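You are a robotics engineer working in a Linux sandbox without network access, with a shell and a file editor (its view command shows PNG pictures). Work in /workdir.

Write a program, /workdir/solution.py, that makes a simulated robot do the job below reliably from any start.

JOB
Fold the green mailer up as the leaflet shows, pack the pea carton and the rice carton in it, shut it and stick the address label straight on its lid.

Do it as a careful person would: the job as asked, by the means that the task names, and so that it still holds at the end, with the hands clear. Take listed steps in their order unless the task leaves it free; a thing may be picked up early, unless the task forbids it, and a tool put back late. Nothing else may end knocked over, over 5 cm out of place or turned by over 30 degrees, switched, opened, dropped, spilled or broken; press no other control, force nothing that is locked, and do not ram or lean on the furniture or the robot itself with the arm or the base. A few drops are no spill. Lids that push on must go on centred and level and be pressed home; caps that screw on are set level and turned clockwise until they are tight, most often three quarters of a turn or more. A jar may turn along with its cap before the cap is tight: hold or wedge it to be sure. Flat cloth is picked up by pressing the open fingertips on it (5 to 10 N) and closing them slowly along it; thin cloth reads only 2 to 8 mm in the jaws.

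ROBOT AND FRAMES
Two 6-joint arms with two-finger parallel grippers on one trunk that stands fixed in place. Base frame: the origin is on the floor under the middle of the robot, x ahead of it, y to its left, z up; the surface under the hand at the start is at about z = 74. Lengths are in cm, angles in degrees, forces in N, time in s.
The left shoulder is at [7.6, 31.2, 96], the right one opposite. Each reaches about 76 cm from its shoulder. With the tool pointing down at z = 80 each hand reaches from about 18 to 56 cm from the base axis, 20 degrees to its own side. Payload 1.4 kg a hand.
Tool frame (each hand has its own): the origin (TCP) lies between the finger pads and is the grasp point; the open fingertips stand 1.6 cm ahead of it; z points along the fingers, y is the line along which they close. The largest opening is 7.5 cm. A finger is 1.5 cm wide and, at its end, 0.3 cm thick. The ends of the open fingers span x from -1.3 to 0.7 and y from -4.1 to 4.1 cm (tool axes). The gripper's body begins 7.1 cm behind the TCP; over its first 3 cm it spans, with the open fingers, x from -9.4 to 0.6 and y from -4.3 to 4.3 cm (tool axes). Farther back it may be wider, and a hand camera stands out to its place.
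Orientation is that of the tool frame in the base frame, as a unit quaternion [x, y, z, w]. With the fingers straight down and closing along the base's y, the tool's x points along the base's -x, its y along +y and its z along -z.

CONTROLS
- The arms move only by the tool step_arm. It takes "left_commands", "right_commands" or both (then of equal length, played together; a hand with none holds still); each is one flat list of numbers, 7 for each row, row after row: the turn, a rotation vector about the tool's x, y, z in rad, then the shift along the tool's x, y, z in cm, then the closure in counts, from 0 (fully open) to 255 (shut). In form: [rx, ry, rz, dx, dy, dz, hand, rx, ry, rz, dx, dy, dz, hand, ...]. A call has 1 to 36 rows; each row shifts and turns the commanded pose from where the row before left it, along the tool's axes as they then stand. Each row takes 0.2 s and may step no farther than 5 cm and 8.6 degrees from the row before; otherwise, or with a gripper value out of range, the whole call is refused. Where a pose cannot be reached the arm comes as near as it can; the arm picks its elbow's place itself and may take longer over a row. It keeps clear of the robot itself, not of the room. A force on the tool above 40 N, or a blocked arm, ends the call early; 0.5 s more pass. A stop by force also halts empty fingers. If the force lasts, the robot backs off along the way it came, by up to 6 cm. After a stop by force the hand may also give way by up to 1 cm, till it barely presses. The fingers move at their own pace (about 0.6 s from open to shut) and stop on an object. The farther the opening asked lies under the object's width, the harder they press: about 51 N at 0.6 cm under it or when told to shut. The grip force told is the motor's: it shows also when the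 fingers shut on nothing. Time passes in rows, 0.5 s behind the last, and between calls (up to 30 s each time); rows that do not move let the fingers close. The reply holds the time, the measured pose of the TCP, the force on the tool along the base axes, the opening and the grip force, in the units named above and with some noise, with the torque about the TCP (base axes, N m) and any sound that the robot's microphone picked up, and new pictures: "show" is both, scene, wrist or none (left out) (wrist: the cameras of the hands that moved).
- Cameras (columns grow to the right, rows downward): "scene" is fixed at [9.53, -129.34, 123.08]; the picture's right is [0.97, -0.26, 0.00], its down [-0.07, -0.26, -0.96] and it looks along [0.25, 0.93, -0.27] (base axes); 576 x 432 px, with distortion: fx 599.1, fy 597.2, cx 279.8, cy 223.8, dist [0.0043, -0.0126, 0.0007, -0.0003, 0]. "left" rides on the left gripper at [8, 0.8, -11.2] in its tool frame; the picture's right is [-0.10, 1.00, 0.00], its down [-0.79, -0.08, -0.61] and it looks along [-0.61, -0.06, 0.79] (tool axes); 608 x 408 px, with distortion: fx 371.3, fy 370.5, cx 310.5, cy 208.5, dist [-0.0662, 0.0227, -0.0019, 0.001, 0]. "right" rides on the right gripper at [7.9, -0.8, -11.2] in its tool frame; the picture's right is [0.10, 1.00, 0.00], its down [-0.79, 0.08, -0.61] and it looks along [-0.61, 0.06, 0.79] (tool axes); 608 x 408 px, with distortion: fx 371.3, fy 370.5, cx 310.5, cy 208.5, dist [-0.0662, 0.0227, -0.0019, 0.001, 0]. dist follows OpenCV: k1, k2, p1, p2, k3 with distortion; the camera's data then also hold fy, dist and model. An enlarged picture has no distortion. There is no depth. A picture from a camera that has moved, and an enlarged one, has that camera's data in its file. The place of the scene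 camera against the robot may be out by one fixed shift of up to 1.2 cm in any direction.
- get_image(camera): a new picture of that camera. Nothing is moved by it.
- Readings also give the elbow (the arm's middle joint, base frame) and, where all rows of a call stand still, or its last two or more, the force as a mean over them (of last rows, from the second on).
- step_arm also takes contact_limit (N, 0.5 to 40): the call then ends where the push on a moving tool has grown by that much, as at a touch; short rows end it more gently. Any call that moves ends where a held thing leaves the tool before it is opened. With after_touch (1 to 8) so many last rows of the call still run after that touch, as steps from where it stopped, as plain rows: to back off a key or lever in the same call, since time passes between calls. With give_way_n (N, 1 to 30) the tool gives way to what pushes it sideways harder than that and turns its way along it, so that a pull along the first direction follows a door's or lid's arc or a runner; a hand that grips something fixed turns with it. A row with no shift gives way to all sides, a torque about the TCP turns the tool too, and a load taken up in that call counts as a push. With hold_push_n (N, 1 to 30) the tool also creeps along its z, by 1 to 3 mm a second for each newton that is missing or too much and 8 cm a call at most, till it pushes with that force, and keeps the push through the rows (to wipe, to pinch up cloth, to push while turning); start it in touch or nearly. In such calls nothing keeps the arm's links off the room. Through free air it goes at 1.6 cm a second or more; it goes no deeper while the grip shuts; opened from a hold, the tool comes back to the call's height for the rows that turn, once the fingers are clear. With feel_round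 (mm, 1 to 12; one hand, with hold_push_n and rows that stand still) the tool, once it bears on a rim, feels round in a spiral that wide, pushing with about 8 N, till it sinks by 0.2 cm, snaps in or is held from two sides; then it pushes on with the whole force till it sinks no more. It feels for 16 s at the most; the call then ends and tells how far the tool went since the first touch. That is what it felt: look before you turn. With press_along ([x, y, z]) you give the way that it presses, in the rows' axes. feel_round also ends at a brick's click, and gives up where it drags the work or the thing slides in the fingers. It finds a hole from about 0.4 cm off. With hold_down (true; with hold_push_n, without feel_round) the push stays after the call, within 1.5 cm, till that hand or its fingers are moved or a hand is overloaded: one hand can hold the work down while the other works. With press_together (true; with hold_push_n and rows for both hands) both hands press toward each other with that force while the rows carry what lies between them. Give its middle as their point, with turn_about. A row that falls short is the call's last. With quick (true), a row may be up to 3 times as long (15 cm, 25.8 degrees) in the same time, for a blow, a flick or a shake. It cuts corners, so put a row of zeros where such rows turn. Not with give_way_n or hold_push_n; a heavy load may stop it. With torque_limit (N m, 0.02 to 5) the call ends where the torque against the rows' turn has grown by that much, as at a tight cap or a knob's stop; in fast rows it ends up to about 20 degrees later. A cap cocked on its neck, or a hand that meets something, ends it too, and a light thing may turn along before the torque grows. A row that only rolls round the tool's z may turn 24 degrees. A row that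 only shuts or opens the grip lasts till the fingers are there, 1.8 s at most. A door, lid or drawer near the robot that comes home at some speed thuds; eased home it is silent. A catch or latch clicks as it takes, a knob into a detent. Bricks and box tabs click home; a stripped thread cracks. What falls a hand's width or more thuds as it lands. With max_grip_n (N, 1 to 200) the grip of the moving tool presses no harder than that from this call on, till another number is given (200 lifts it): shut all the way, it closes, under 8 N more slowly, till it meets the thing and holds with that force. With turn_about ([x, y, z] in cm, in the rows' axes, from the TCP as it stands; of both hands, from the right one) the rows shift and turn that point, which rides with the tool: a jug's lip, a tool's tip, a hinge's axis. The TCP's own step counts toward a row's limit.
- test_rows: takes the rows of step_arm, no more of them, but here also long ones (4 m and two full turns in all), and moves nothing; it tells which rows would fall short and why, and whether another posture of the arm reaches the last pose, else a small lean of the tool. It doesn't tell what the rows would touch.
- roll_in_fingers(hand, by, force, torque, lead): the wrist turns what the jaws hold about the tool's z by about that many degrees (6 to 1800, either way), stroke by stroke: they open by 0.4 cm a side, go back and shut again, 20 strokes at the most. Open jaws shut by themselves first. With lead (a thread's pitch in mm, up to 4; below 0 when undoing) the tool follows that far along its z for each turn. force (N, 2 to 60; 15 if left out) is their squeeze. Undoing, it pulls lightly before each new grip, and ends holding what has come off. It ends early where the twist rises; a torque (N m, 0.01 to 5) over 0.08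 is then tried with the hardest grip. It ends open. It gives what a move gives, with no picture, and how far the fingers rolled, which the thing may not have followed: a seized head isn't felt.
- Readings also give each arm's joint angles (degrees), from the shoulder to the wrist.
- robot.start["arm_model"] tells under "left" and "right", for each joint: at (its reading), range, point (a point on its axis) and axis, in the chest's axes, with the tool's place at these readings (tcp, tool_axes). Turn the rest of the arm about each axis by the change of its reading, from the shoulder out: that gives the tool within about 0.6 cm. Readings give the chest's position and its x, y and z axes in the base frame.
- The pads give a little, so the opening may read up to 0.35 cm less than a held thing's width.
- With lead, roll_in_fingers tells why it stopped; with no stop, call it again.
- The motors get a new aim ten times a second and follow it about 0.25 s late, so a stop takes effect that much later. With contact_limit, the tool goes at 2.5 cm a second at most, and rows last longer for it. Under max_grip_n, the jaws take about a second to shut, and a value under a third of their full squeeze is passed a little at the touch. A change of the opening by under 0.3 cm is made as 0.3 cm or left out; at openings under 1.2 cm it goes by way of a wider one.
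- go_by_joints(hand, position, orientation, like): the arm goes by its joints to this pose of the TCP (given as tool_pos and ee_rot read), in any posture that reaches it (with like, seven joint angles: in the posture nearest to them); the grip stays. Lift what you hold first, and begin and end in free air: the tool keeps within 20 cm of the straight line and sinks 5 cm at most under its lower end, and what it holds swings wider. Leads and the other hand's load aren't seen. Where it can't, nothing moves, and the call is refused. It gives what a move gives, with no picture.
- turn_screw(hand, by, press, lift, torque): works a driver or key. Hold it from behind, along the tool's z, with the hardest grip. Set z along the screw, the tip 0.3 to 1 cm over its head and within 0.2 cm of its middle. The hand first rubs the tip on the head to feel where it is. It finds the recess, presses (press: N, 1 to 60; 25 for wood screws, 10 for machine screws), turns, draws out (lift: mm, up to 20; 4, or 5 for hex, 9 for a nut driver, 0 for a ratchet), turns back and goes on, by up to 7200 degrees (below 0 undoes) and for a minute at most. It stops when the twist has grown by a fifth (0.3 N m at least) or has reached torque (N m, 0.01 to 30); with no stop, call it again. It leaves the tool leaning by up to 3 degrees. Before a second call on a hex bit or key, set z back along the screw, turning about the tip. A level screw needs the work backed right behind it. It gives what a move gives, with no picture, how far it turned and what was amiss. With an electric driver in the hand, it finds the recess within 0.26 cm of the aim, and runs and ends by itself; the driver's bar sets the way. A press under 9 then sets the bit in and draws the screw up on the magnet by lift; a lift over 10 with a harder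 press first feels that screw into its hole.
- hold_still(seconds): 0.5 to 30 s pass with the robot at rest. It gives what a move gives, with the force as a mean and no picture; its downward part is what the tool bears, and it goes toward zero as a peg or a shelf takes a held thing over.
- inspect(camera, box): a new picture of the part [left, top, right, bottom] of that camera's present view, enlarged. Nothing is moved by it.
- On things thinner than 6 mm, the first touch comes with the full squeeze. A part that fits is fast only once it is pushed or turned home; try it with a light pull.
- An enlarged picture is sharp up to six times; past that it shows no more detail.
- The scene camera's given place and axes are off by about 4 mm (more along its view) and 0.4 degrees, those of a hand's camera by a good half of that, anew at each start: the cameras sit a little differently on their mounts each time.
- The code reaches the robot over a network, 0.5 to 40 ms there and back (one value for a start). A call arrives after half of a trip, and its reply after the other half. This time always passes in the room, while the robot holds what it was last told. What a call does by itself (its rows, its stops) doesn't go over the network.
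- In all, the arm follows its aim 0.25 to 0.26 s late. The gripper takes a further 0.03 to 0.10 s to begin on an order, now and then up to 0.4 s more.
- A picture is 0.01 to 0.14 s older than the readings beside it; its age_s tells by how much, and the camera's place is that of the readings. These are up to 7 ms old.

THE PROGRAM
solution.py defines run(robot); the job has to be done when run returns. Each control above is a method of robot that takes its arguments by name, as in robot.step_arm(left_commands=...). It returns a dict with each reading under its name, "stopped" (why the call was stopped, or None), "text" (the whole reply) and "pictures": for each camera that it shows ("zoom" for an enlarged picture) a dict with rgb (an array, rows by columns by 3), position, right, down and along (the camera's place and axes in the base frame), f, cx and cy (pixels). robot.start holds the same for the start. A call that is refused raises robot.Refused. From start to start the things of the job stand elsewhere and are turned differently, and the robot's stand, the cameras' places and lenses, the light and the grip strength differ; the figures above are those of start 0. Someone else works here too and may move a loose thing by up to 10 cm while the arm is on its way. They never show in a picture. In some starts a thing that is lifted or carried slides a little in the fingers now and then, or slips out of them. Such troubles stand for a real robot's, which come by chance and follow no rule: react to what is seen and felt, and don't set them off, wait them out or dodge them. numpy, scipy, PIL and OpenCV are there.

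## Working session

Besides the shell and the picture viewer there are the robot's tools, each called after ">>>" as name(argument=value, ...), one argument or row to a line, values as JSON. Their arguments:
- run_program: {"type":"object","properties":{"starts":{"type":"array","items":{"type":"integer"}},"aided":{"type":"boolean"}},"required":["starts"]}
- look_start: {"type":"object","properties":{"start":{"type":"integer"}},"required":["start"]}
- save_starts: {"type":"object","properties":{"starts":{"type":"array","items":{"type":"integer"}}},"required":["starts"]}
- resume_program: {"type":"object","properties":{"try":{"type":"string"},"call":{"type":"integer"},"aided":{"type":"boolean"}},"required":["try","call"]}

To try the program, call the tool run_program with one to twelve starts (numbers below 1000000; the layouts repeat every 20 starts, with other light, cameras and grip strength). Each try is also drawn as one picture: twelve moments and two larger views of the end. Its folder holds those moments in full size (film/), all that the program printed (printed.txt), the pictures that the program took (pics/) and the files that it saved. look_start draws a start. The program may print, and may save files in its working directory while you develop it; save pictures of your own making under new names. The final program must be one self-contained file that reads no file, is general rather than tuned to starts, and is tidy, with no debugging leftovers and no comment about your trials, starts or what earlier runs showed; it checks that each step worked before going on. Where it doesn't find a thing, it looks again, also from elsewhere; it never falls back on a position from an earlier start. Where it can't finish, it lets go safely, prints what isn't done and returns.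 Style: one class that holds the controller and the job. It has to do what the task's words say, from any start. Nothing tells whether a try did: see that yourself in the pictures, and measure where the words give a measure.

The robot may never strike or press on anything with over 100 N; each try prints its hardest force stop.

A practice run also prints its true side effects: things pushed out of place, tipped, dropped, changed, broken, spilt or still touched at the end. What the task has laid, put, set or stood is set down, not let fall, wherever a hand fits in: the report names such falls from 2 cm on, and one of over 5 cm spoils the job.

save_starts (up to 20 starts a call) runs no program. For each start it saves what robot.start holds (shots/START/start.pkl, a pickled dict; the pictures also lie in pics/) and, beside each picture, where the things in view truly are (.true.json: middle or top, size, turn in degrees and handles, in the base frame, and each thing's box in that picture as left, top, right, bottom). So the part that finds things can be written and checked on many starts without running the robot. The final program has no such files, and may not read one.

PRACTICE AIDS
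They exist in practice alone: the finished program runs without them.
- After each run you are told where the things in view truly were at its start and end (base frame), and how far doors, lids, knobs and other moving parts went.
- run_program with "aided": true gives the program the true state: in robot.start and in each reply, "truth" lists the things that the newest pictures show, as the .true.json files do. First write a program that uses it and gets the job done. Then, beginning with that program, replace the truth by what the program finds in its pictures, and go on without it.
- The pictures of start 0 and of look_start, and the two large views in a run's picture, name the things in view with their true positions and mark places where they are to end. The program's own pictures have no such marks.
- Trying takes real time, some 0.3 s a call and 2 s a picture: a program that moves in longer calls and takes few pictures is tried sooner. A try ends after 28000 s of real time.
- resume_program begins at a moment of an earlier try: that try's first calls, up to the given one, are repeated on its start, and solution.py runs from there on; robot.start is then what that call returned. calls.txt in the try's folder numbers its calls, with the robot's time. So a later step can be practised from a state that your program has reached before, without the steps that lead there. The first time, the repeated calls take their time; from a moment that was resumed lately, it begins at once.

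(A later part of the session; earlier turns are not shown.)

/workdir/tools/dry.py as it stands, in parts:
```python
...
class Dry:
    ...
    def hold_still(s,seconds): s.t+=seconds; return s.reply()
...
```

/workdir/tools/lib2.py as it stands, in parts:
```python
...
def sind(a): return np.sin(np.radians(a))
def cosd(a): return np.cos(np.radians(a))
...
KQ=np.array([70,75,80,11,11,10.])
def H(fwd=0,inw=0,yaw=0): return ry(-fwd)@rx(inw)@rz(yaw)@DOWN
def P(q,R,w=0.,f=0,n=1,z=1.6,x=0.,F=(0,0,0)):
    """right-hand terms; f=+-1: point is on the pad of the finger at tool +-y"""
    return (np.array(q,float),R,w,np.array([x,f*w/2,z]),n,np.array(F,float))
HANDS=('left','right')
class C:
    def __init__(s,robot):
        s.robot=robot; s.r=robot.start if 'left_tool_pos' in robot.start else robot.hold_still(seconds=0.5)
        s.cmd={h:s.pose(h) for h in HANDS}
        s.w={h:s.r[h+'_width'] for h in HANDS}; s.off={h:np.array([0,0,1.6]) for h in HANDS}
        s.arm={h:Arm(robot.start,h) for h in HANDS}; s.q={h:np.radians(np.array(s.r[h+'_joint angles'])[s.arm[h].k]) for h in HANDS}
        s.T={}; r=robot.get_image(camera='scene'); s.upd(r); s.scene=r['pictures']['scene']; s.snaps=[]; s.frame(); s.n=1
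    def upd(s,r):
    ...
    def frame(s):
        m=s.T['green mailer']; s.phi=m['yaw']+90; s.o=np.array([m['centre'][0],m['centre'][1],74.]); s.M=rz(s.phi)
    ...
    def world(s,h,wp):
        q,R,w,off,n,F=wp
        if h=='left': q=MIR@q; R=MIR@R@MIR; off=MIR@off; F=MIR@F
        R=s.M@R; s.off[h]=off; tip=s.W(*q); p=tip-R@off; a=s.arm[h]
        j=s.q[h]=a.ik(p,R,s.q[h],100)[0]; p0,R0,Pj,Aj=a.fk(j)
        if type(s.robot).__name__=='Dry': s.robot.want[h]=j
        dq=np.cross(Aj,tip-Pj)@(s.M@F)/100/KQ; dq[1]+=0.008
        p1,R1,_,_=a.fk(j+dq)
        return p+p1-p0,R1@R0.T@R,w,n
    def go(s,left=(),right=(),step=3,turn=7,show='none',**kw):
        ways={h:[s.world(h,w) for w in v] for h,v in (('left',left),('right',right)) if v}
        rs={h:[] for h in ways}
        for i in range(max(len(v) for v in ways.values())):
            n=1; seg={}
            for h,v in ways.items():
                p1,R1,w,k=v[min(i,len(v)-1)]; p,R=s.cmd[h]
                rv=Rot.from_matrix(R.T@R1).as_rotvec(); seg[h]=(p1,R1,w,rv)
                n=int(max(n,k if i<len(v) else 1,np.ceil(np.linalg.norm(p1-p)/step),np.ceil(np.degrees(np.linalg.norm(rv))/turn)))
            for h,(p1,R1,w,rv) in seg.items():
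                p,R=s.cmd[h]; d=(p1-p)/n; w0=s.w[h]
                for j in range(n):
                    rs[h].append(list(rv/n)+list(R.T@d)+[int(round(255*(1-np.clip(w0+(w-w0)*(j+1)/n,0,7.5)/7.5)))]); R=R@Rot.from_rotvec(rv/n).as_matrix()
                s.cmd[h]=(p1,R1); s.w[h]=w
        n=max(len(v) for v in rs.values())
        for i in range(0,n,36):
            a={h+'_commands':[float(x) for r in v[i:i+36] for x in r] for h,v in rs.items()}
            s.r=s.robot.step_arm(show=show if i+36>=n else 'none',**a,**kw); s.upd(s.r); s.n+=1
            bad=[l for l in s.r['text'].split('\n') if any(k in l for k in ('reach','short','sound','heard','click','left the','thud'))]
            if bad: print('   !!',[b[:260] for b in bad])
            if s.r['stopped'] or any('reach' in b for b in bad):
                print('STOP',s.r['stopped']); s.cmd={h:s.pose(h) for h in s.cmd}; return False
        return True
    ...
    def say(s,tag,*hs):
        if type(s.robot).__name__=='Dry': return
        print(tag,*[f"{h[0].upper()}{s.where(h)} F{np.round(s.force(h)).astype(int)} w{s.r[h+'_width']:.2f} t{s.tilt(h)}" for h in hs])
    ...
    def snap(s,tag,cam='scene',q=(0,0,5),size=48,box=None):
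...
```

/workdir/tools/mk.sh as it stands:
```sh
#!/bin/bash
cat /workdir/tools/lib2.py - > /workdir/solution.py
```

View /workdir/runs/028_start9/sheet.png

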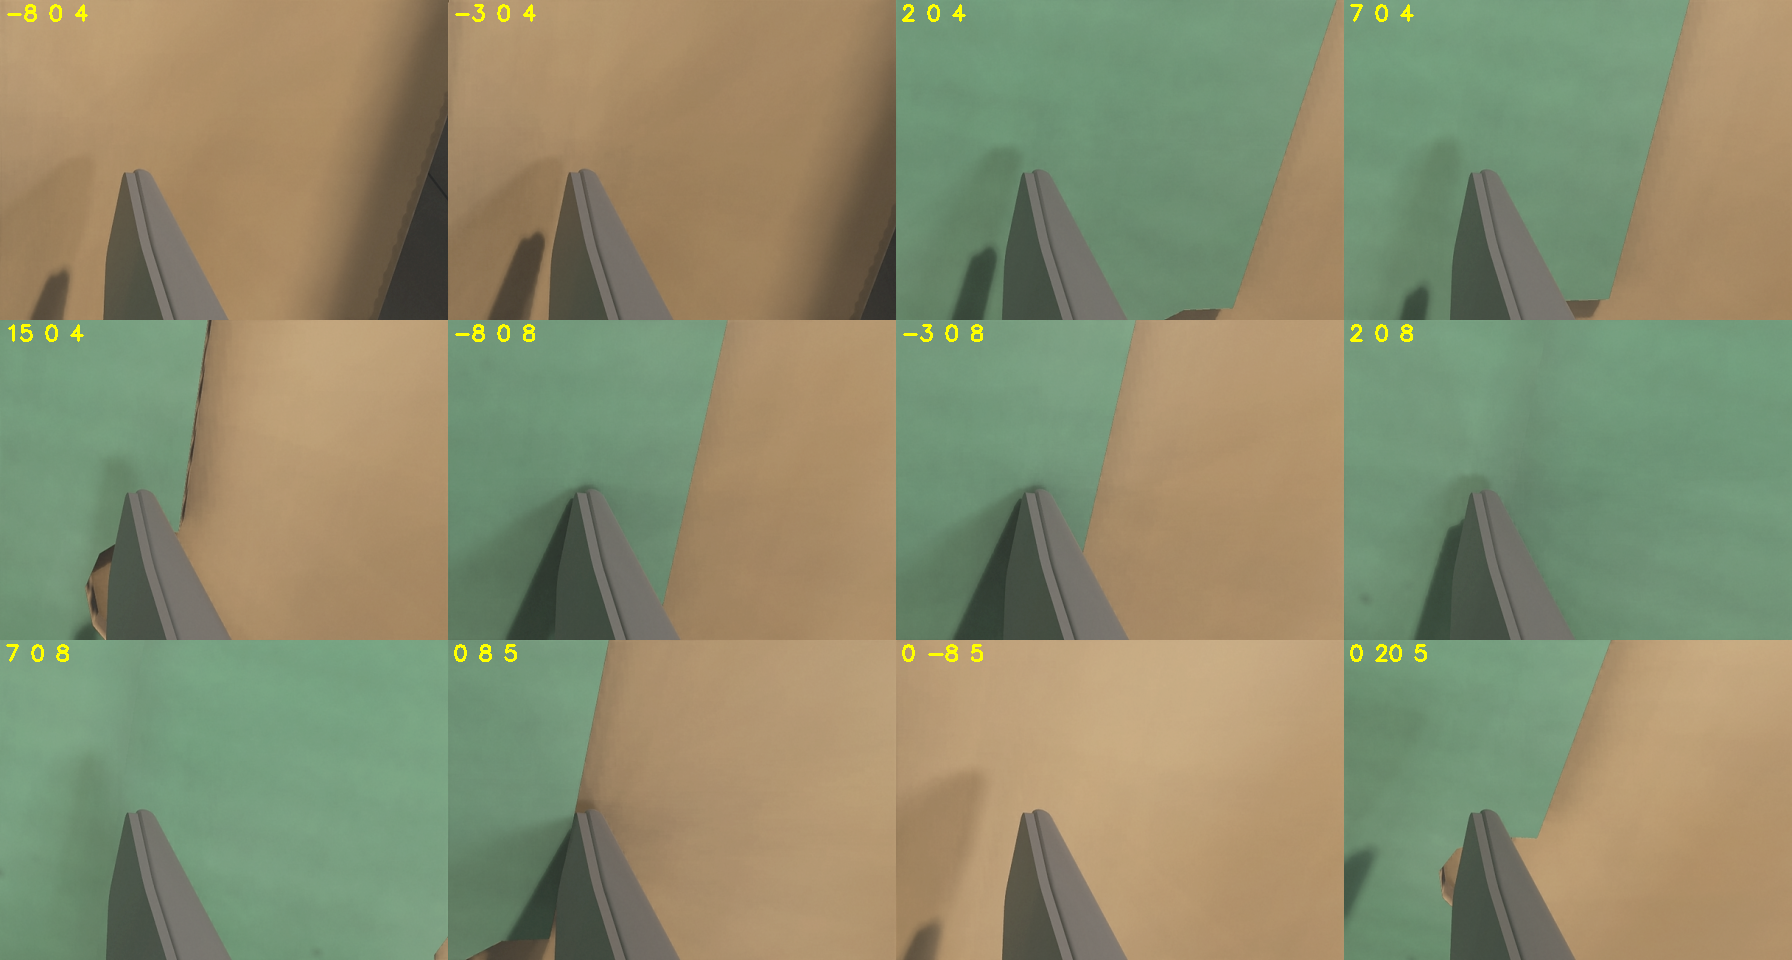

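View /workdir/start0/pics/000_scene.png

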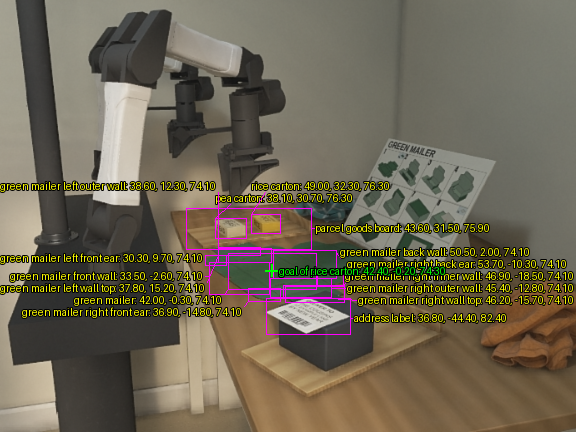

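View /workdir/tools/blank.png

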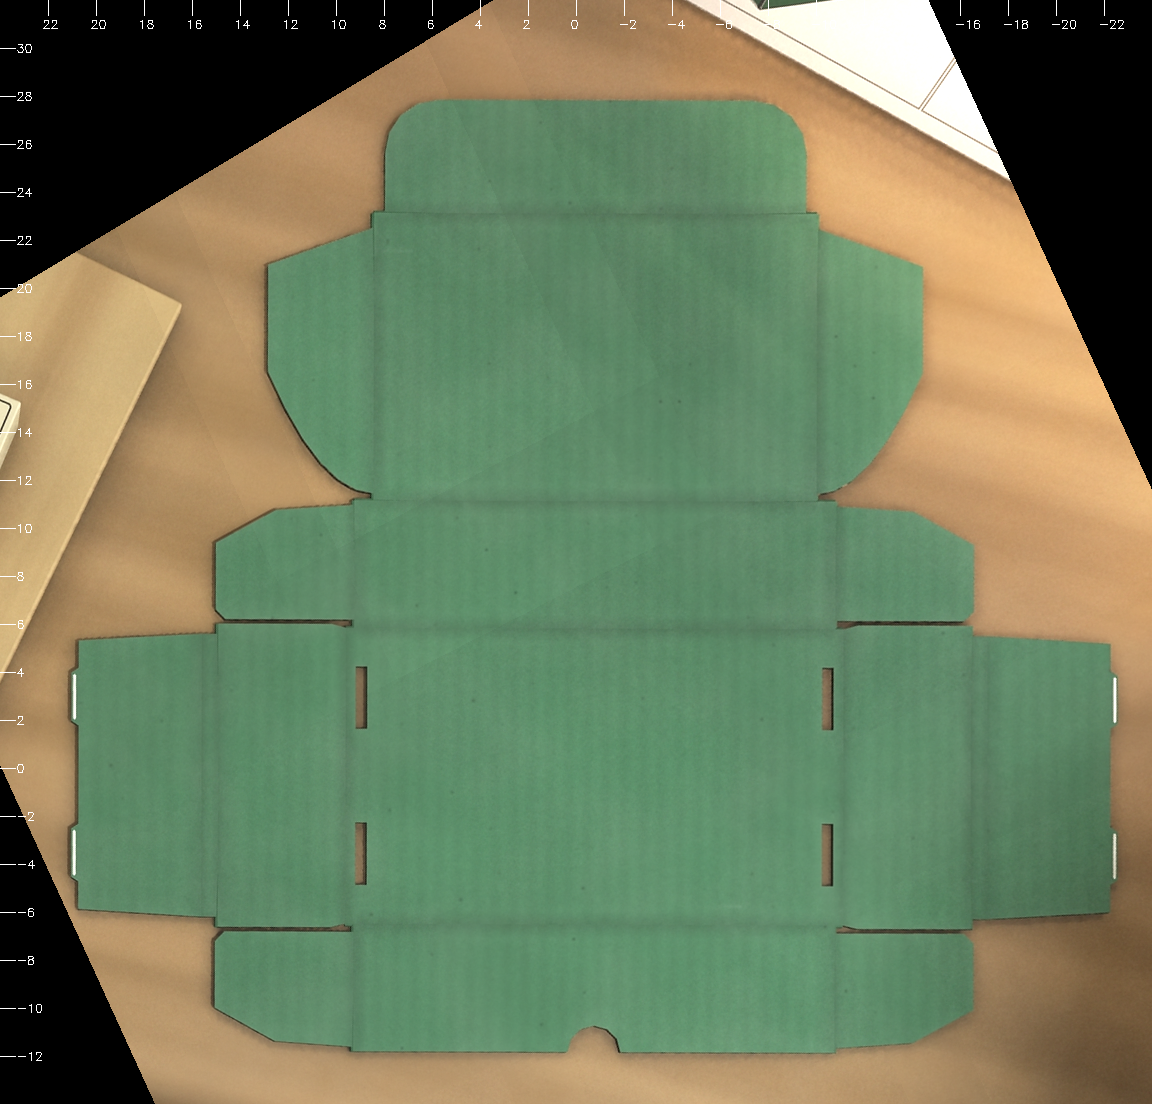

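```bash
cd /workdir; ls tools runs/028_start9 runs/028_start9/film; cat tools/dry.py; cat tools/body.py; cat runs/019_start*/printed.txt | head -40
```

```text
runs/028_start9:
calls.txt
film
film.png
pics
printed.txt
sheet.png
solution.py

runs/028_start9/film:
00_0s.png
01_0s.png
02_7s.png
03_13s.png
04_18s.png
05_23s.png
06_36s.png
07_42s.png
08_49s.png
09_55s.png
10_60s.png
11_64s.png

tools:
blank.png
body.py
dry.py
grip.py
kin.py
lib0.py
lib1.py
lib2.py
maps.py
mk.sh
ortho0.py
"""dry.py x y [phi] [file] : kinematic dry run of solution.py"""
import sys,pickle,importlib.util; sys.path.insert(0,'/workdir/tools')
from body import *
def ry_(a): return Rot.from_euler('y',a,degrees=True).as_matrix()
def rx_(a): return Rot.from_euler('x',a,degrees=True).as_matrix()
class Dry:
    class Refused(Exception): pass
    def __init__(s,x,y,phi=0):
        s.start=pickle.load(open('/workdir/shots/9/start.pkl','rb')); s.want={}; s.ang={}; s.o=np.array([x,y,74.]); s.M=Rot.from_euler('z',phi,degrees=True).as_matrix()
        s.truth=[dict(name='green mailer',centre=[x,y,74.1],yaw=phi-90,tilt=0)]
        s.A={h:Arm(s.start,h) for h in ('left','right')}; s.q={h:a.q0 for h,a in s.A.items()}; s.w={h:7.5 for h in s.A}; s.t=0; s.n=0
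        s.c={h:(np.array(s.start[h+'_tool_pos']),Rot.from_quat(s.start[h+'_ee_rot']).as_matrix()) for h in s.A}
    def reply(s):
        r=dict(s.start,truth=s.truth,text='',stopped=None,clock=s.t)
        for h in s.A: r[h+'_tool_pos']=s.c[h][0]; r[h+'_ee_rot']=Rot.from_matrix(s.c[h][1]).as_quat(); r[h+'_width']=s.w[h]; r[h+'_grasp_force']=0
        return r
    def get_image(s,**k): return s.reply()
    def hold_still(s,seconds): s.t+=seconds; return s.reply()
    def panels(s):
        if 'back' not in s.ang: return {}
        R=ry_(-s.ang['back']); o=np.array([6.15,0,.15])+R@[5.35,0,0]; R=R@ry_(-s.ang.get('lid',0)); f=o+R@[12,0,0]; Rf=R@ry_(-s.ang.get('flap',0))
        B={'lid':(o+R@[6,0,0],R,(6,9.3,.15)),'flap':(f+Rf@[2.35,0,0],Rf,(2.35,8.8,.15))}
        for g in (1,-1):
            Rw=R@rx_(g*s.ang.get('wing',0)); B['wing%d'%g]=(o+R@[6.5,9.3*g,0]+Rw@[0,2.17*g,0],Rw,(4,2.17,.15))
        return {n:(s.o+s.M@c,s.M@R,np.array(hf)) for n,(c,R,hf) in B.items()}
    def step_arm(s,left_commands=None,right_commands=None,**k):
        rows={h:np.reshape(v,(-1,7)) for h,v in (('left',left_commands),('right',right_commands)) if v}; worst={}; s.n+=1
        def note(key,v,lim,txt):
            if v<lim and v<worst.get(key,(1e9,))[0]: worst[key]=(v,txt)
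        n=len(next(iter(rows.values()))); s.t+=0.2*n+0.5
        for i in range(n):
            for h,v in rows.items():
                p,R=s.c[h]; s.c[h]=(p+R@v[i,3:6],R@Rot.from_rotvec(v[i,:3]).as_matrix()); s.w[h]=7.5*(1-v[i,6]/255)
                s.q[h],e,m=s.A[h].ik(*s.c[h],s.q[h]); note(h+' ik',-e,-0.1,f'r{i}'); note(h+' joint',m.min(),2,f'j{m.argmin()+1} r{i}')
            if i%2 and i<n-1: continue
            S={h:spheres(s.A[h],s.q[h],s.w[h],h) for h in s.A}
            g=gap(*[{k:v for k,v in S[h].items() if k in('wrist','m5','m4','fore')} for h in S]); note('arms',g[0],3,g[1]+f' r{i}')
            g=gap(*S.values()); note('touch',g[0],1,g[1]+f' r{i}')
            for h in rows:
                g=boxgap(S[h],np.array([5,0,82.5]),np.eye(3),np.array([12,45,2.5]),('upper','fore')); note(h+' platform',g[0],1.2,g[1]+f' r{i}')
                pass
            for h in S:
                for nm,b in s.panels().items():
                    g=boxgap(S[h],*b,('finger',) if s.ang.get('touch') else ()); note(h+' '+nm,g[0],0.5,g[1]+f' r{i}')
        if worst: print(f'  call {s.n}:','; '.join(f'{k} {v:.1f} {t}' for k,(v,t) in worst.items()))
        return s.reply()
if __name__=='__main__':
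    sp=importlib.util.spec_from_file_location('sol','/workdir/solution.py'); m=importlib.util.module_from_spec(sp); sp.loader.exec_module(m)
    for a in sys.argv[1:]:
        print('==',a); d=Dry(*map(float,a.split(','))); m.run(d); print('t',round(d.t))
import numpy as np
from kin import *
def line(a,b,r,n): return [(*(np.array(a)+(np.array(b)-np.array(a))*t),r) for t in np.linspace(0,1,n)]
def spheres(a,q,w,h):
    """name -> (n,4) spheres in base frame"""
    p,R,P,A=a.fk(q); o={}
    def tool(n,L): L=np.array(L,float); o[n]=np.c_[L[:,:3]@R.T+p,L[:,3]]
    f=[]
    for s in (1,-1):
        y=lambda t:s*(w/2+t)
        f+=line((0.3,y(.15),1.3),(-0.4,y(1),-5.5),0,6)+line((-0.4,y(.15),1.3),(-8.4,y(1),-5.5),0,8)+line((0,y(.15),1.3),(-4.4,y(1),-5.5),0,6)
    f=np.array(f); f[:,3]=0.3+(1.3-f[:,2])/6.8*0.7; tool('finger',f)
    tool('body',[(x,y,-7.5,1.5) for x in np.linspace(-8.2,-0.6,5) for y in np.linspace(-3.2,3.2,4)]+[(-8,0,-10,1.4)])
    tool('wrist',line((-4.4,0,-10),(-4.4,0,-17),2.9,5))
    cy=0.8 if h=='left' else -0.8
    tool('cam',[(8,cy,-11.2,1.7)]+line((-1,0,-11.5),(7,cy,-11.3),0.6,6))
    c=P[4]+A[4]*3.95; up=(P[3]-c); up-=A[3]*(up@A[3]); up/=np.linalg.norm(up)
    o['m5']=np.array(line(c-A[4]*4,c-A[4]*6.3,3.2,3)+line(c-A[4]*4+up*2,c-A[4]*6+up*2,2.4,2)+line(c+up*3.5,c+up*3.5+A[4]*2,2.2,2))
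    o['m4']=np.array(line(P[3]-A[3]*1.2,P[3]+A[3]*1.2,3.5,3))
    d=P[3]-P[2]; d/=np.linalg.norm(d); n=np.cross(A[3],d); n*=np.sign(n[2])
    o['fore']=np.array(line(P[3]-d*4,P[2]+n*4,3.5,9)); o['upper']=np.array(line(P[1],P[2],3.7,8))
    return o
def gap(o1,o2):
    best=(99,'')
    for n,a in o1.items():
        for m,b in o2.items():
            d=(np.linalg.norm(a[:,None,:3]-b[None,:,:3],axis=-1)-a[:,None,3]-b[None,:,3]).min()
            if d<best[0]: best=(d,n+'-'+m)
    return best
def boxgap(o,c,R,half,skip=()):
    best=(99,'')
    for n,a in o.items():
        if n in skip: continue
        d=np.abs((a[:,:3]-c)@R)-half; d=(np.linalg.norm(np.maximum(d,0),axis=1)+np.minimum(d.max(1),0)-a[:,3]).min()
        if d<best[0]: best=(d,n)
    return best
[  0.4 -21.    2. ] [1.0, -7.7, -1.5]10 riw=7 row=3 rwt=7 | 36.7 -9.2 -88.0 
[  0.5 -20.5   3.3] [0.7, -7.9, 0.3]20 riw=14 row=3 rwt=14 | 36.7 -9.2 -88.0 
[  0.5 -19.3   4.6] [1.8, -5.1, 2.5]30 riw=22 rwt=31 | 36.7 -9.2 -88.0 
[  0.5 -18.2   5.4] [-3.3, -6.8, 4.9]40 riw=24 rwt=43 | 36.7 -9.2 -88.0 
[  0.6 -17.3   5.8] [-0.8, -4.5, 5.9]50 riw=25 rwt=53 | 36.7 -9.2 -88.0 
[  0.7 -16.1   6.1] [-1.6, -3.9, 7.1]60 riw=25 rwt=64 | 36.7 -9.2 -88.0 
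[  0.7 -15.1   6.1] [-0.6, -3.3, 9.3]60 riw=26 rwt=76 | 36.7 -9.2 -88.0 
free riw=9 rwt=36 | 36.8 -9.2 -88.0 
```

```bash
cd /workdir
tools/mk.sh <<'EOF'
def run(robot):
    c=C(robot); B=(330,125,450,205); RR=lambda t,i=0:H(t,i,90)
    RL=H(10,20,30); v=-4.5; hq=np.array((8.6,-4,0.3))
    c.go(left=[P(hq+(0,-5,12),RL),P(hq+(0,0,2),RL)],right=[P((-13,v-6,14),RR(0),3,1),P((-13,v,3),RR(5),3,1)])
    c.go(left=[P(hq,RL,n=3),P(hq,RL,F=(0,0,-14),n=5)])
    for t,i,N in ((-8,0,5),(-3,0,5),(2,0,5),(7,0,5),(14,0,5),(-8,0,9),(-3,0,9),(2,0,9),(7,0,9),(0,8,7),(0,-8,7),(0,20,7)):
        R=RR(t,i); c.frame(); x=0.6*np.sign(i)
        c.go(right=[P((-13,v,2),R,4,1,x=x),P((-12.8,v,0),R,4,1,n=3,F=(0,0,-1),x=x),P((-11.45,v,0),R,4,1,n=5,F=(N,0,-3),x=x),P((-11.45,v,0),R,4,1,n=2,F=(N,0,-2),x=x)]); c.say(f'{t} {i} {N}','right')
        c.go(right=[P((-11.3,v,2.5),R,4,1,n=8,F=(N,0,1.5),x=x)]); c.say('     ','right'); c.snap(f'{t} {i} {N}','right',box=B); print('     z',c.T['green mailer front wall']['centre'][2])
        c.go(right=[P((-11.45,v,0.6),R,4,1,n=3,x=x),P((-13,v,1),R,4,1,x=x)])
EOF
cd tools; python dry.py 38,4 38.3,8.2 | head -20
```

```text
== 38,4
  call 3: arms 2.7 m4-m5 r11
  call 4: arms 1.7 fore-m5 r7
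-- -8 0 5Traceback (most recent call last):
  File "/workdir/tools/dry.py", line 50, in <module>
    print('==',a); d=Dry(*map(float,a.split(','))); m.run(d); print('t',round(d.t))
                                                    ~~~~~^^^
  File "/workdir/solution.py", line 138, in run
    c.go(right=[P((-11.3,v,2.5),R,4,1,n=8,F=(N,0,1.5),x=x)]); c.say('     ','right'); c.snap(f'{t} {i} {N}','right',box=B); print('     z',c.T['green mailer front wall']['centre'][2])
                                                                                                                                           ~~~^^^^^^^^^^^^^^^^^^^^^^^^^^^
KeyError: 'green mailer front wall'
```

```bash
cd /workdir; sed -i "s/; print('     z',c.T\['green mailer front wall'\]\['centre'\]\[2\])/; print('     z',c.T.get('green mailer front wall',{}).get('centre',[0,0,0])[2])/" solution.py; sed -i 's/RL=H(10,20,30); v=-4.5; hq=np.array((8.6,-4,0.3))/RL=H(10,20,30); v=-6.5; hq=np.array((8.6,-5,0.3))/' solution.py; cd tools; python dry.py 38,4 36.7,-9 42.6,-6.7| grep -v '^--\|^  *z' | head -30
```

```text
== 38,4
  call 18: arms 2.9 m4-m5 r13
  call 19: arms 2.6 m4-m5 r6
t 82
== 36.7,-9
  call 18: arms 2.7 m4-m5 r12
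  call 19: arms 2.7 m4-m5 r0
t 82
== 42.6,-6.7
  call 18: arms 2.8 m4-m5 r12
  call 19: arms 2.8 m4-m5 r0
t 82
```

>>> run_program(
  starts=[6],
  aided=true,
)

```text
start 6: the program ran to its end; ended at 84 s after 51 calls; force stops 0; side effects: parcel back is still touched; picture: runs/029_start6/film.png
truly, at the start (base frame, cm): green mailer middle [38.0, 4.1, 74.1], turned -94.0 degrees; pea carton middle [44.1, 50.2, 76.3], turned -154.0 degrees; green mailer inside top [38.4, 4.1, 74.3], turned -94.0 degrees; rice carton middle [48.4, 40.1, 76.3], turned -161.0 degrees; address label middle [34.8, -32.7, 82.4], turned -98.0 degrees; green mailer right front ear middle [28.4, -7.9, 74.1], turned to -0.0 degrees (shut 90.0, open 0.0); green mailer front wall middle [29.2, 4.8, 74.1], turned to 0.0 degrees (shut 90.0, open 0.0); green mailer right outer wall middle [37.0, -8.9, 74.1], turned to 0.0 degrees (shut 90.0, open 0.0); green mailer right wall top middle [36.8, -11.8, 74.1], turned to 0.0 degrees (shut 90.0, open 0.0); green mailer right inner wall middle [36.5, -14.8, 74.1], turned to 0.0 degrees (shut 90.0, open 0.0); green mailer right back ear middle [45.7, -9.2, 74.1], turned to 0.0 degrees (shut 90.0, open 0.0); green mailer left front ear middle [30.3, 17.4, 74.1], turned to -0.0 degrees (shut 90.0, open 0.0); green mailer back wall middle [46.8, 3.4, 74.1], turned to -0.0 degrees (shut 90.0, open 0.0); parcel goods board middle [46.3, 45.1, 75.9], turned -157.0 degrees; green mailer left outer wall middle [39.0, 17.1, 74.1], turned to 0.0 degrees (shut 90.0, open 0.0); green mailer left wall top middle [39.2, 20.0, 74.1], turned to 0.0 degrees (shut 90.0, open 0.0)
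truly, at the end (base frame, cm): green mailer middle [41.9, 2.0, 74.2], turned -75.0 degrees; pea carton middle [44.1, 50.2, 76.3], turned -154.0 degrees; green mailer inside top [42.3, 2.1, 74.3], turned -75.0 degrees; rice carton middle [48.4, 40.1, 76.3], turned -161.0 degrees; address label middle [34.8, -32.7, 82.4], turned -98.0 degrees; green mailer back wall middle [50.4, 4.3, 74.1], turned to 0.1 degrees (shut 90.0, open 0.0); green mailer front wall middle [33.5, -0.3, 74.2], turned to 1.2 degrees (shut 90.0, open 0.0); green mailer left back ear middle [47.0, 16.5, 74.2], turned to 0.1 degrees (shut 90.0, open 0.0); green mailer right front ear middle [36.9, -12.5, 74.2], turned to 0.0 degrees (shut 90.0, open 0.0); green mailer left lid wing middle [56.0, 17.4, 74.2], turned to 0.1 degrees (shut 90.0, open 0.0); green mailer lid middle [58.8, 6.6, 74.2], turned to 0.1 degrees (shut 90.0, open 0.0); green mailer left outer wall middle [38.5, 14.5, 74.2], turned to 0.7 degrees (shut 90.0, open 0.0); green mailer left wall top middle [37.7, 17.4, 74.2], turned to -0.0 degrees (shut 90.0, open 0.0); green mailer right outer wall middle [45.3, -10.5, 74.2], turned to 0.2 degrees (shut 90.0, open 0.0); green mailer left inner wall middle [37.0, 20.3, 74.3], turned to -0.0 degrees (shut 90.0, open 0.0); green mailer right wall top middle [46.1, -13.4, 74.2], turned to -0.0 degrees (shut 90.0, open 0.0)
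truly, parts that move: green mailer right front ear turns from 90 (shut) to 0 (open) degrees: -0 at the start, -0 to 0.1 on the way, 0 at the end; green mailer front wall turns from 90 (shut) to 0 (open) degrees: 0 at the start, -0.1 to 1.4 on the way, 1.2 at the end; green mailer right outer wall turns from 90 (shut) to 0 (open) degrees: 0 at the start, 0 to 0.3 on the way, 0.2 at the end; green mailer right wall top turns from 90 (shut) to 0 (open) degrees: 0 at the start, 0 to 0 on the way, -0 at the end; green mailer right inner wall turns from 90 (shut) to 0 (open) degrees: 0 at the start, 0 to 0 on the way, 0 at the end; green mailer right back ear turns from 90 (shut) to 0 (open) degrees: 0 at the start, 0 to 0 on the way, 0 at the end; green mailer left front ear turns from 90 (shut) to 0 (open) degrees: -0 at the start, -0 to -0 on the way, -0 at the end; green mailer back wall turns from 90 (shut) to 0 (open) degrees: -0 at the start, -0 to 5.9 on the way, 0.1 at the end
-8 0 5 R[-11.2  -6.6   1. ] F[-8 -3  6] w3.92 t[-7  0]
      R[-8.7 -6.1  2. ] F[ 1  1 -1] w3.96 t[-3  1]
[6] -8 0 5  | 38.0 4.1 -4.0 
     z 74.2
-3 0 5 R[-10.5  -6.4   0.5] F[-5 -4  5] w3.98 t[-1  0]
      R[-8.8 -6.1  2.1] F[ 0  0 -2] w3.96 t[2 1]
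[10] -3 0 5  | 38.0 4.1 -4.0 
     z 74.2
2 0 5 R[-10.6  -6.2   0.2] F[-6 -2  3] w4.00 t[4 0]
      R[-10.3  -6.4   1.8] F[-3  0 -2] w3.98 t[4 0]
[14] 2 0 5 bw=5 | 38.2 4.0 -4.0 5
     z 75.5
7 0 5 R[-12.3  -6.4  -0.1] F[-9 -3  4] w4.00 t[6 0]
      R[-8.8 -6.3  2.2] F[ 1  0 -2] w3.96 t[11  0]
[18] 7 0 5  | 38.1 4.0 -4.0 
     z 74.2
14 0 5 R[-12.2  -6.3  -0.2] F[-8 -3  4] w4.02 t[13  1]
      R[-9.  -6.3  2.5] F[-1 -1 -1] w3.96 t[18  0]
[22] 14 0 5  | 38.1 4.0 -4.0 
     z 74.2
-8 0 9 R[-7.9 -6.   0.5] F[-4 -2  5] w3.98 t[-1  2]
      R[-6.3 -5.8  2. ] F[ 0  0 -2] w3.96 t[2 2]
[26] -8 0 9  | 38.2 4.0 -3.0 
     z 74.2
-3 0 9 R[-10.1  -6.5   0.4] F[-6 -1  2] w4.00 t[0 0]
      R[-6.3 -5.7  2.3] F[ 1  2 -2] w3.96 t[7 2]
[30] -3 0 9  | 39.0 3.5 1.0 
     z 74.2
2 0 9 R[-10.2  -6.8   0.2] F[-9 -3  3] w4.02 t[5 0]
      R[-9.8 -7.2  2.1] F[-2  2 -2] w4.00 t[ 5 -1]
[34] 2 0 9 bw=6 | 39.6 3.1 4.0 6
     z 75.7
7 0 9 R[-10.   -6.8   0.1] F[-8 -3  2] w4.00 t[10  0]
      R[-9.6 -7.1  2.1] F[-7 -2 -3] w4.00 t[10 -1]
[38] 7 0 9 bw=6 | 40.4 2.7 8.0 6
     z 75.8
0 8 7 R[-10.8  -6.6  -0. ] F[-9 -1  1] w4.00 t[2 8]
      R[-10.2  -7.1   2. ] F[-4 -2 -3] w4.00 t[2 7]
[42] 0 8 7 bw=6 | 41.0 2.4 10.0 6
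     z 75.7
0 -8 7 R[-10.5  -6.7   0.3] F[-9 -3  4] w4.00 t[ 2 -8]
      R[-10.3  -7.    1.8] F[-5 -2 -3] w4.00 t[ 2 -9]
[46] 0 -8 7 bw=4 | 41.4 2.2 13.0 4
     z 75.3
0 20 7 R[-11.   -7.   -0.2] F[-9 -2  2] w4.02 t[ 1 19]
      R[-7.  -5.9  3.2] F[ 1  2 -2] w3.96 t[ 8 21]
[50] 0 20 7  | 41.9 2.0 15.0 
     z 74.2
```

```bash
cd /workdir
python - <<'EOF'
s=open('tools/lib2.py').read()
s=s.replace("""        dq=np.cross(Aj,tip-Pj)@(s.M@F)/100/KQ; dq[1]+=0.008
""","""        dq=np.cross(Aj,tip-Pj)@(s.M@F)/100/KQ; dq[1]+=0.008; s.hist[h].append((j.copy(),F.copy()))
""")
s=s.replace("s.T={}; r=robot","s.hist={h:[] for h in HANDS}; s.log=[]; s.T={}; r=robot")
s=s.replace("""            if s.r['stopped'] or any""","""            if i+36>=n:
                for h in ways: s.log.append((h,s.hist[h][-4:],np.radians(np.array(s.r[h+'_joint angles'])[s.arm[h].k]),s.r[h+'_wrist_force']))
                if type(s.robot).__name__!='Dry': pickle.dump(s.log,open('log.pkl','wb'))
            if s.r['stopped'] or any""")
open('tools/lib2.py','w').write(s)
EOF
cat > tools/s1.py <<'EOF'
def V(*a): return np.array(a,float)
def stage1(c):
    RR=lambda t,i=0:H(t,i,90); v=-3.5
    RL=H(5,32,75); hq=V(8.6,-3,0.3)
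    arc=lambda a,r=17.6:V(6.15-r*cosd(a),v,r*sind(a))
    frc=lambda a,N,T:N*V(cosd(a),0,-sind(a))+T*V(sind(a),0,cosd(a))
    c.go(left=[P(hq+(0,-8,12),RL),P(hq+(0,0,2),RL)],right=[P((-13,v-6,14),RR(5),7,1),P((-13,v,2.5),RR(5,5),7,1)])
    c.go(left=[P(hq,RL,n=3),P(hq,RL,F=(0,0,-16),n=6)],right=[P((-13,v,2),RR(5,5),7,1),P((-12.8,v,0),RR(5,5),7,1,n=3,F=(0,0,-1))])
    c.go(right=[P(arc(0),RR(5,5),7,1,n=6,F=(11,1,-3)),P(arc(0),RR(5,5),7,1,n=2,F=(10,1,-1))]); c.say('edge','right','left')
    c.go(right=[P(arc(a),RR(5-0.55*a,5),7,1,n=3,F=frc(a,N,2)+(0,1,0)) for a,N in ((3,9),(8,9),(14,9),(21,8),(29,8))]); c.say('up','right'); c.snap('up')
    c.go(right=[P(arc(20),RR(-5,5),7,1,n=2,F=frc(20,4,0)),P(arc(13),RR(0,5),7,1,n=2),P(arc(12,20),RR(10,5),7,1,n=2)]); c.snap('rest'); c.frame0=None
    T=RR(35); d=3*V(sind(35),0,-cosd(35))
    c.go(right=[P((-13.5,v,2),T,7,1),P((-12.5,v,0.7),T,7,1),P((-9.5,v,0.7),T,7,1,n=3)]+[P(arc(a)+d,T,7,1,n=2,F=frc(a,0,2)) for a in (15,25,35,45,55)]); c.say('under','right')
    c.go(right=[P(arc(55)+d,T,0,1,n=5,F=frc(55,0,2)),P(arc(55)+d,T,0,1,n=2,F=frc(55,0,2))]); c.say('pinch','right'); c.snap('pinch')
    c.go(left=[P(hq+(0,0,0),RL,n=3),P(hq+(3,-3,6),RL),P(hq+(3,-14,14),RL)])
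    wall=lambda a,t,F,w=0,r=2.3,n=2:P(arc(a,12.3)+V(-r*cosd(t),0,0.15+r*sind(t)),RR(90-t),w,1,n=n,F=F)
    c.go(right=[wall(45,57,(0,0,-2)),wall(32,60,(0,0,-4)),wall(20,65,(0,0,-4)),wall(8,70,(0,0,-4)),wall(0,75,(0,0,-5)),wall(0,85,(0,0,-5))]); c.say('down','right'); c.snap('down')
    RH=H(15,25,45); hq=V(1.5,-7,0.3)
    c.go(left=[P(hq+(0,-4,10),RH),P(hq+(0,0,2),RH),P(hq,RH,n=3),P(hq,RH,F=(0,0,-15),n=5)])
    sw=lambda t,r,f,tilt,n=2:P(V(-6.15-r*cosd(t)-0.15*sind(t),v,0.15+r*sind(t)-0.15*cosd(t)),RR(tilt,8),3.5,1,n=n,F=f*V(sind(t),0,cosd(t)))
    c.go(right=[sw(80,2.5,2,8,4),sw(75,3.8,2,12,3)]+[sw(t,3.8,7,15) for t in (90,105,120,135,150,160)]); c.say('fold','right','left'); c.snap('fold')
    c.go(right=[sw(140,3.8,3,15),sw(110,3.8,1,15),sw(80,4,0,15),P((-9,v-4,9),RR(15,8),3.5,1)]); c.snap('front')
EOF
(cat tools/s1.py; echo "
def run(robot):
    c=C(robot); stage1(c)") | tools/mk.sh; cd tools; python dry.py 38,4 36.7,-9 42.6,-6.7| grep -v '^  *z' | head -60
```

```text
== 38,4
  call 3: arms 2.6 fore-m5 r6; touch 0.1 body-finger r6
  call 4: arms 1.0 fore-m5 r10; touch 0.4 body-finger r0
-- up
  call 5: arms 1.1 fore-m5 r0
-- rest
  call 6: arms 1.9 fore-m5 r17
  call 7: arms 2.1 fore-m5 r0
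-- pinch
-- down
  call 10: arms 0.4 m4-m5 r15; touch 0.4 m4-m5 r15
  call 11: arms 0.6 m4-m5 r0; touch 0.1 body-finger r18
-- fold
  call 12: touch 0.6 body-finger r0; arms 2.6 m4-m5 r4
-- front
t 36
== 36.7,-9
  call 4: touch 0.6 m4-body r14
-- up
-- rest
  call 6: right platform 0.5 body r2
-- pinch
-- down
  call 10: arms 1.0 m5-m5 r8; touch 1.0 body-body r8
  call 11: arms 2.7 m4-m5 r0
-- fold
-- front
t 36
== 42.6,-6.7
  call 4: touch 0.3 m4-finger r14
-- up
-- rest
-- pinch
-- down
  call 10: arms 1.3 m5-m5 r8; touch 0.9 body-m5 r6
  call 11: arms 2.4 m4-m5 r0
-- fold
-- front
t 36
```

```bash
cd /workdir; ls shots/0 shots/0/pics; python - <<'EOF'
import json,glob,numpy as np
d=json.load(open(glob.glob('shots/0/pics/*scene.true.json')[0]))
d=d if isinstance(d,list) else d.get('things',d)
for t in d:
    if 'mailer' not in t['name']: print(t)
for s in range(20):
    T={}
    for f in glob.glob(f'shots/{s}/pics/*.true.json'):
        d=json.load(open(f)); d=d if isinstance(d,list) else d.get('things',d)
        for t in d: T[t['name']]=t
    o=[]
    for n in ('green mailer','pea carton','rice carton','parcel goods board','address label'):
        t=T.get(n); o.append('%6.1f %6.1f %5.0f'%(*t['centre'][:2],t['yaw']+(90 if n=='green mailer' else 0)) if t else ' '*19)
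    print('%2d'%s,' |'.join(o))
EOF
```

```text
shots/0:
pics
start.pkl

shots/0/pics:
000_left.json
000_left.png
000_left.true.json
000_right.json
000_right.png
000_right.true.json
000_scene.json
000_scene.png
000_scene.true.json
{'name': 'pea carton', 'centre': [38.1, 30.7, 76.3], 'size': [9.5, 5.4, 2.8], 'yaw': -78.0, 'tilt': 0, 'foot_top_z': [74.9, 77.7], 'box': [215, 218, 246, 238]}
{'name': 'rice carton', 'centre': [49.0, 32.3, 76.3], 'size': [9.5, 5.4, 2.8], 'yaw': -85.0, 'tilt': 0, 'foot_top_z': [74.9, 77.7], 'box': [251, 214, 280, 233]}
{'name': 'address label', 'centre': [36.8, -44.4, 82.4], 'size': [10.0, 9.2, 0.0], 'yaw': -67.0, 'tilt': 0, 'foot_top_z': [82.3, 82.5], 'box': [266, 298, 350, 334]}
{'name': 'parcel goods board', 'centre': [43.6, 31.5, 75.9], 'size': [17.0, 32.0, 3.9], 'yaw': -81.0, 'tilt': 0, 'foot_top_z': [74.0, 77.9], 'box': [186, 208, 311, 249]}
 0   42.0   -0.3    15 |  38.1   30.7   -78 |  49.0   32.3   -85 |  43.6   31.5   -81 |  36.8  -44.4   -67
 1   41.4   -4.9    18 |  39.9   32.5   -87 |  50.9   32.5   -94 |                    |  38.3  -44.3   -71
 2   48.4   -8.8   -39 |  51.5   21.0   -82 |  62.4   22.0   -89 |                    |  46.7  -54.3   -76
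 3   42.6   -6.7     2 |  46.2   39.7  -172 |  47.1   28.8  -179 |                    |  44.4  -45.5   -83
 4   38.8  -15.7    22 |  46.8   37.7   165 |  43.4   27.3   158 |                    |  36.8  -47.6   -98
 5   43.8    0.2   -31 |  38.6   35.6   -95 |  49.5   34.0  -102 |  44.1   34.8   -98 |  40.6  -31.2   -94
 6   38.0    4.1    -4 |  44.1   50.2  -154 |  48.4   40.1  -161 |  46.3   45.1  -157 |  34.8  -32.7   -98
 7   35.3   -3.7   -57 |  40.9   38.5   138 |  33.2   30.7   131 |  37.0   34.6   135 |  36.1  -44.1   -85
 8   37.6    8.3    15 |  43.3   40.2    82 |  32.5   42.3    75 |  37.9   41.3    79 |  29.2  -31.1   -91
 9   36.7   -9.1     2 |  38.0   37.3   162 |  34.1   27.0   155 |  36.1   32.2   159 |  34.0  -52.8   -65
10   40.4   -1.9   -24 |  37.6   34.1   -84 |  48.6   34.7   -91 |  43.1   34.4   -87 |  40.6  -35.3   -80
11   47.0  -12.1    28 |  47.8   35.8  -155 |  51.9   25.6  -162 |                    |  39.5  -47.9   -90
12   47.8   -8.0   -24 |  52.0   28.8   -85 |  63.0   29.1   -92 |                    |  48.2  -39.6   -85
13   43.7   -0.7     3 |  46.2   50.0   139 |  38.6   42.1   132 |                    |  36.0  -38.4   -79
14   36.1   15.2   -32 |  39.9   56.7   157 |  35.1   46.8   150 |  37.5   51.7   154 |  31.7  -35.3   -71
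15   37.7   -6.8    -5 |  41.6   26.0   -85 |  52.6   26.4   -92 |                    |  39.0  -48.1   -83
16   42.4   -5.4   -22 |  46.8   26.4   -91 |  57.8   25.7   -98 |                    |  42.6  -47.6   -83
17   38.5  -10.5    13 |  37.9   25.3   -81 |  48.9   26.4   -88 |  43.4   25.8   -84 |  38.2  -43.4   -81
18   36.2    0.7   -44 |  40.9   46.4   170 |  38.4   35.7   163 |  39.7   41.1   167 |  31.6  -37.1   -79
19   38.3    8.2     3 |  39.3   53.1  -167 |  41.1   42.3  -174 |                    |  36.8  -31.3   -93
```

```bash
cd /workdir
cat > tools/s1.py <<'EOF'
def V(*a): return np.array(a,float)
def stage1(c,top=146,hold=10):
    RR=lambda t,i=0:H(t,i,90); v=-5
    RL=H(8,25,35); hq=V(8.6,-5,0.3)
    arc=lambda a,r=17.6:V(6.15-r*cosd(a),v,r*sind(a))
    frc=lambda a,N,T:N*V(cosd(a),0.2,-sind(a))+T*V(sind(a),0,cosd(a))
    c.go(left=[P(hq+(0,-8,12),RL),P(hq+(0,0,2),RL)],right=[P((-13,v-6,14),RR(5),7,1),P((-13,v,2.5),RR(5,5),7,1)])
    c.go(left=[P(hq,RL,n=3),P(hq,RL,F=(0,0,-18),n=6)],right=[P((-13,v,2),RR(5,5),7,1),P((-12.8,v,0),RR(5,5),7,1,n=3,F=(0,0,-1))])
    c.go(right=[P(arc(0),RR(5,5),7,1,n=6,F=(11,1,-3)),P(arc(0),RR(5,5),7,1,n=2,F=(10,1,-1))]); c.say('edge','right','left')
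    c.go(right=[P(arc(a),RR(5-0.55*a,5),7,1,n=3,F=frc(a,N,2)) for a,N in ((3,9),(8,9),(14,9),(21,8),(29,8))]); c.say('up','right'); c.snap('up')
    c.go(right=[P(arc(20),RR(-5,5),7,1,n=2,F=frc(20,4,0)),P(arc(13),RR(0,5),7,1,n=2),P(arc(12,20),RR(10,5),7,1,n=2)]); c.snap('rest')
    v=-6.5; T=RR(45,45); d=2.6*V(sind(45),0,-cosd(45))-V(0.1,0,0.1)
    c.go(right=[P((-12,v-2,8),T,6,1),P((-12.5,v,1.2),T,6,1),P((-9.7,v,1.2),T,6,1,n=3)]+[P(arc(a)+d,T,6,1,n=2,F=frc(a,0,2)) for a in (15,25,35,45)]); c.say('under','right')
    c.go(right=[P(arc(45)+d,T,0,1,n=5,F=frc(45,0,2)),P(arc(45)+d,T,0,1,n=2,F=frc(45,0,2))]); c.say('pinch','right'); c.snap('pinch')
    c.go(left=[P(hq+(0,0,0),RL,n=3),P(hq+(3,-3,6),RL),P(hq+(0,-20,14),RL)])
    wall=lambda a,t,f,w=0,r=2.7,n=2,b=0:P(arc(a,12.3)+V(-r*cosd(t),0,0.15+r*sind(t))+b*RR(90-t,45)[:,2],RR(90-t,45),w,0,n=n,F=(0,0,-f))
    c.go(right=[wall(36,48,2),wall(26,52,4),wall(16,58,4),wall(7,65,4),wall(0,72,5),wall(0,90,5)]); c.say('down','right'); c.snap('down')
    c.go(right=[wall(0,t,5) for t in np.linspace(100,top,5)]); c.say('fold','right'); c.snap('fold')
    c.robot.hold_still(seconds=hold); c.n+=1
    c.go(right=[wall(0,t,3) for t in np.linspace(top-10,87,5)]+[wall(0,87,1,w=4,n=4),wall(0,87,0,w=4,b=-8)]); c.snap('front')
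EOF
(cat tools/s1.py; echo "
def run(robot):
    c=C(robot); stage1(c)") | tools/mk.sh; cd tools; python dry.py 38,4 36.7,-9 42.6,-6.7| grep -v '^  *z' | head -60
```

```text
== 38,4
-- up
-- rest
  call 6: right platform -1.8 body r10
-- pinch
-- down
-- fold
-- front
t 43
== 36.7,-9
-- up
-- rest
  call 6: right joint -55.1 j4 r10; right ik -10.3 r8; right platform -2.0 wrist r10
  call 7: right joint 1.0 j3 r4
-- pinch
  call 9: right joint -1.7 j3 r3
-- down
-- fold
-- front
t 43
== 42.6,-6.7
-- up
-- rest
  call 6: right joint -1.2 j4 r10
-- pinch
-- down
  call 10: right joint -14.5 j4 r9
-- fold
  call 11: right joint -4.3 j4 r0
-- front
t 43
```

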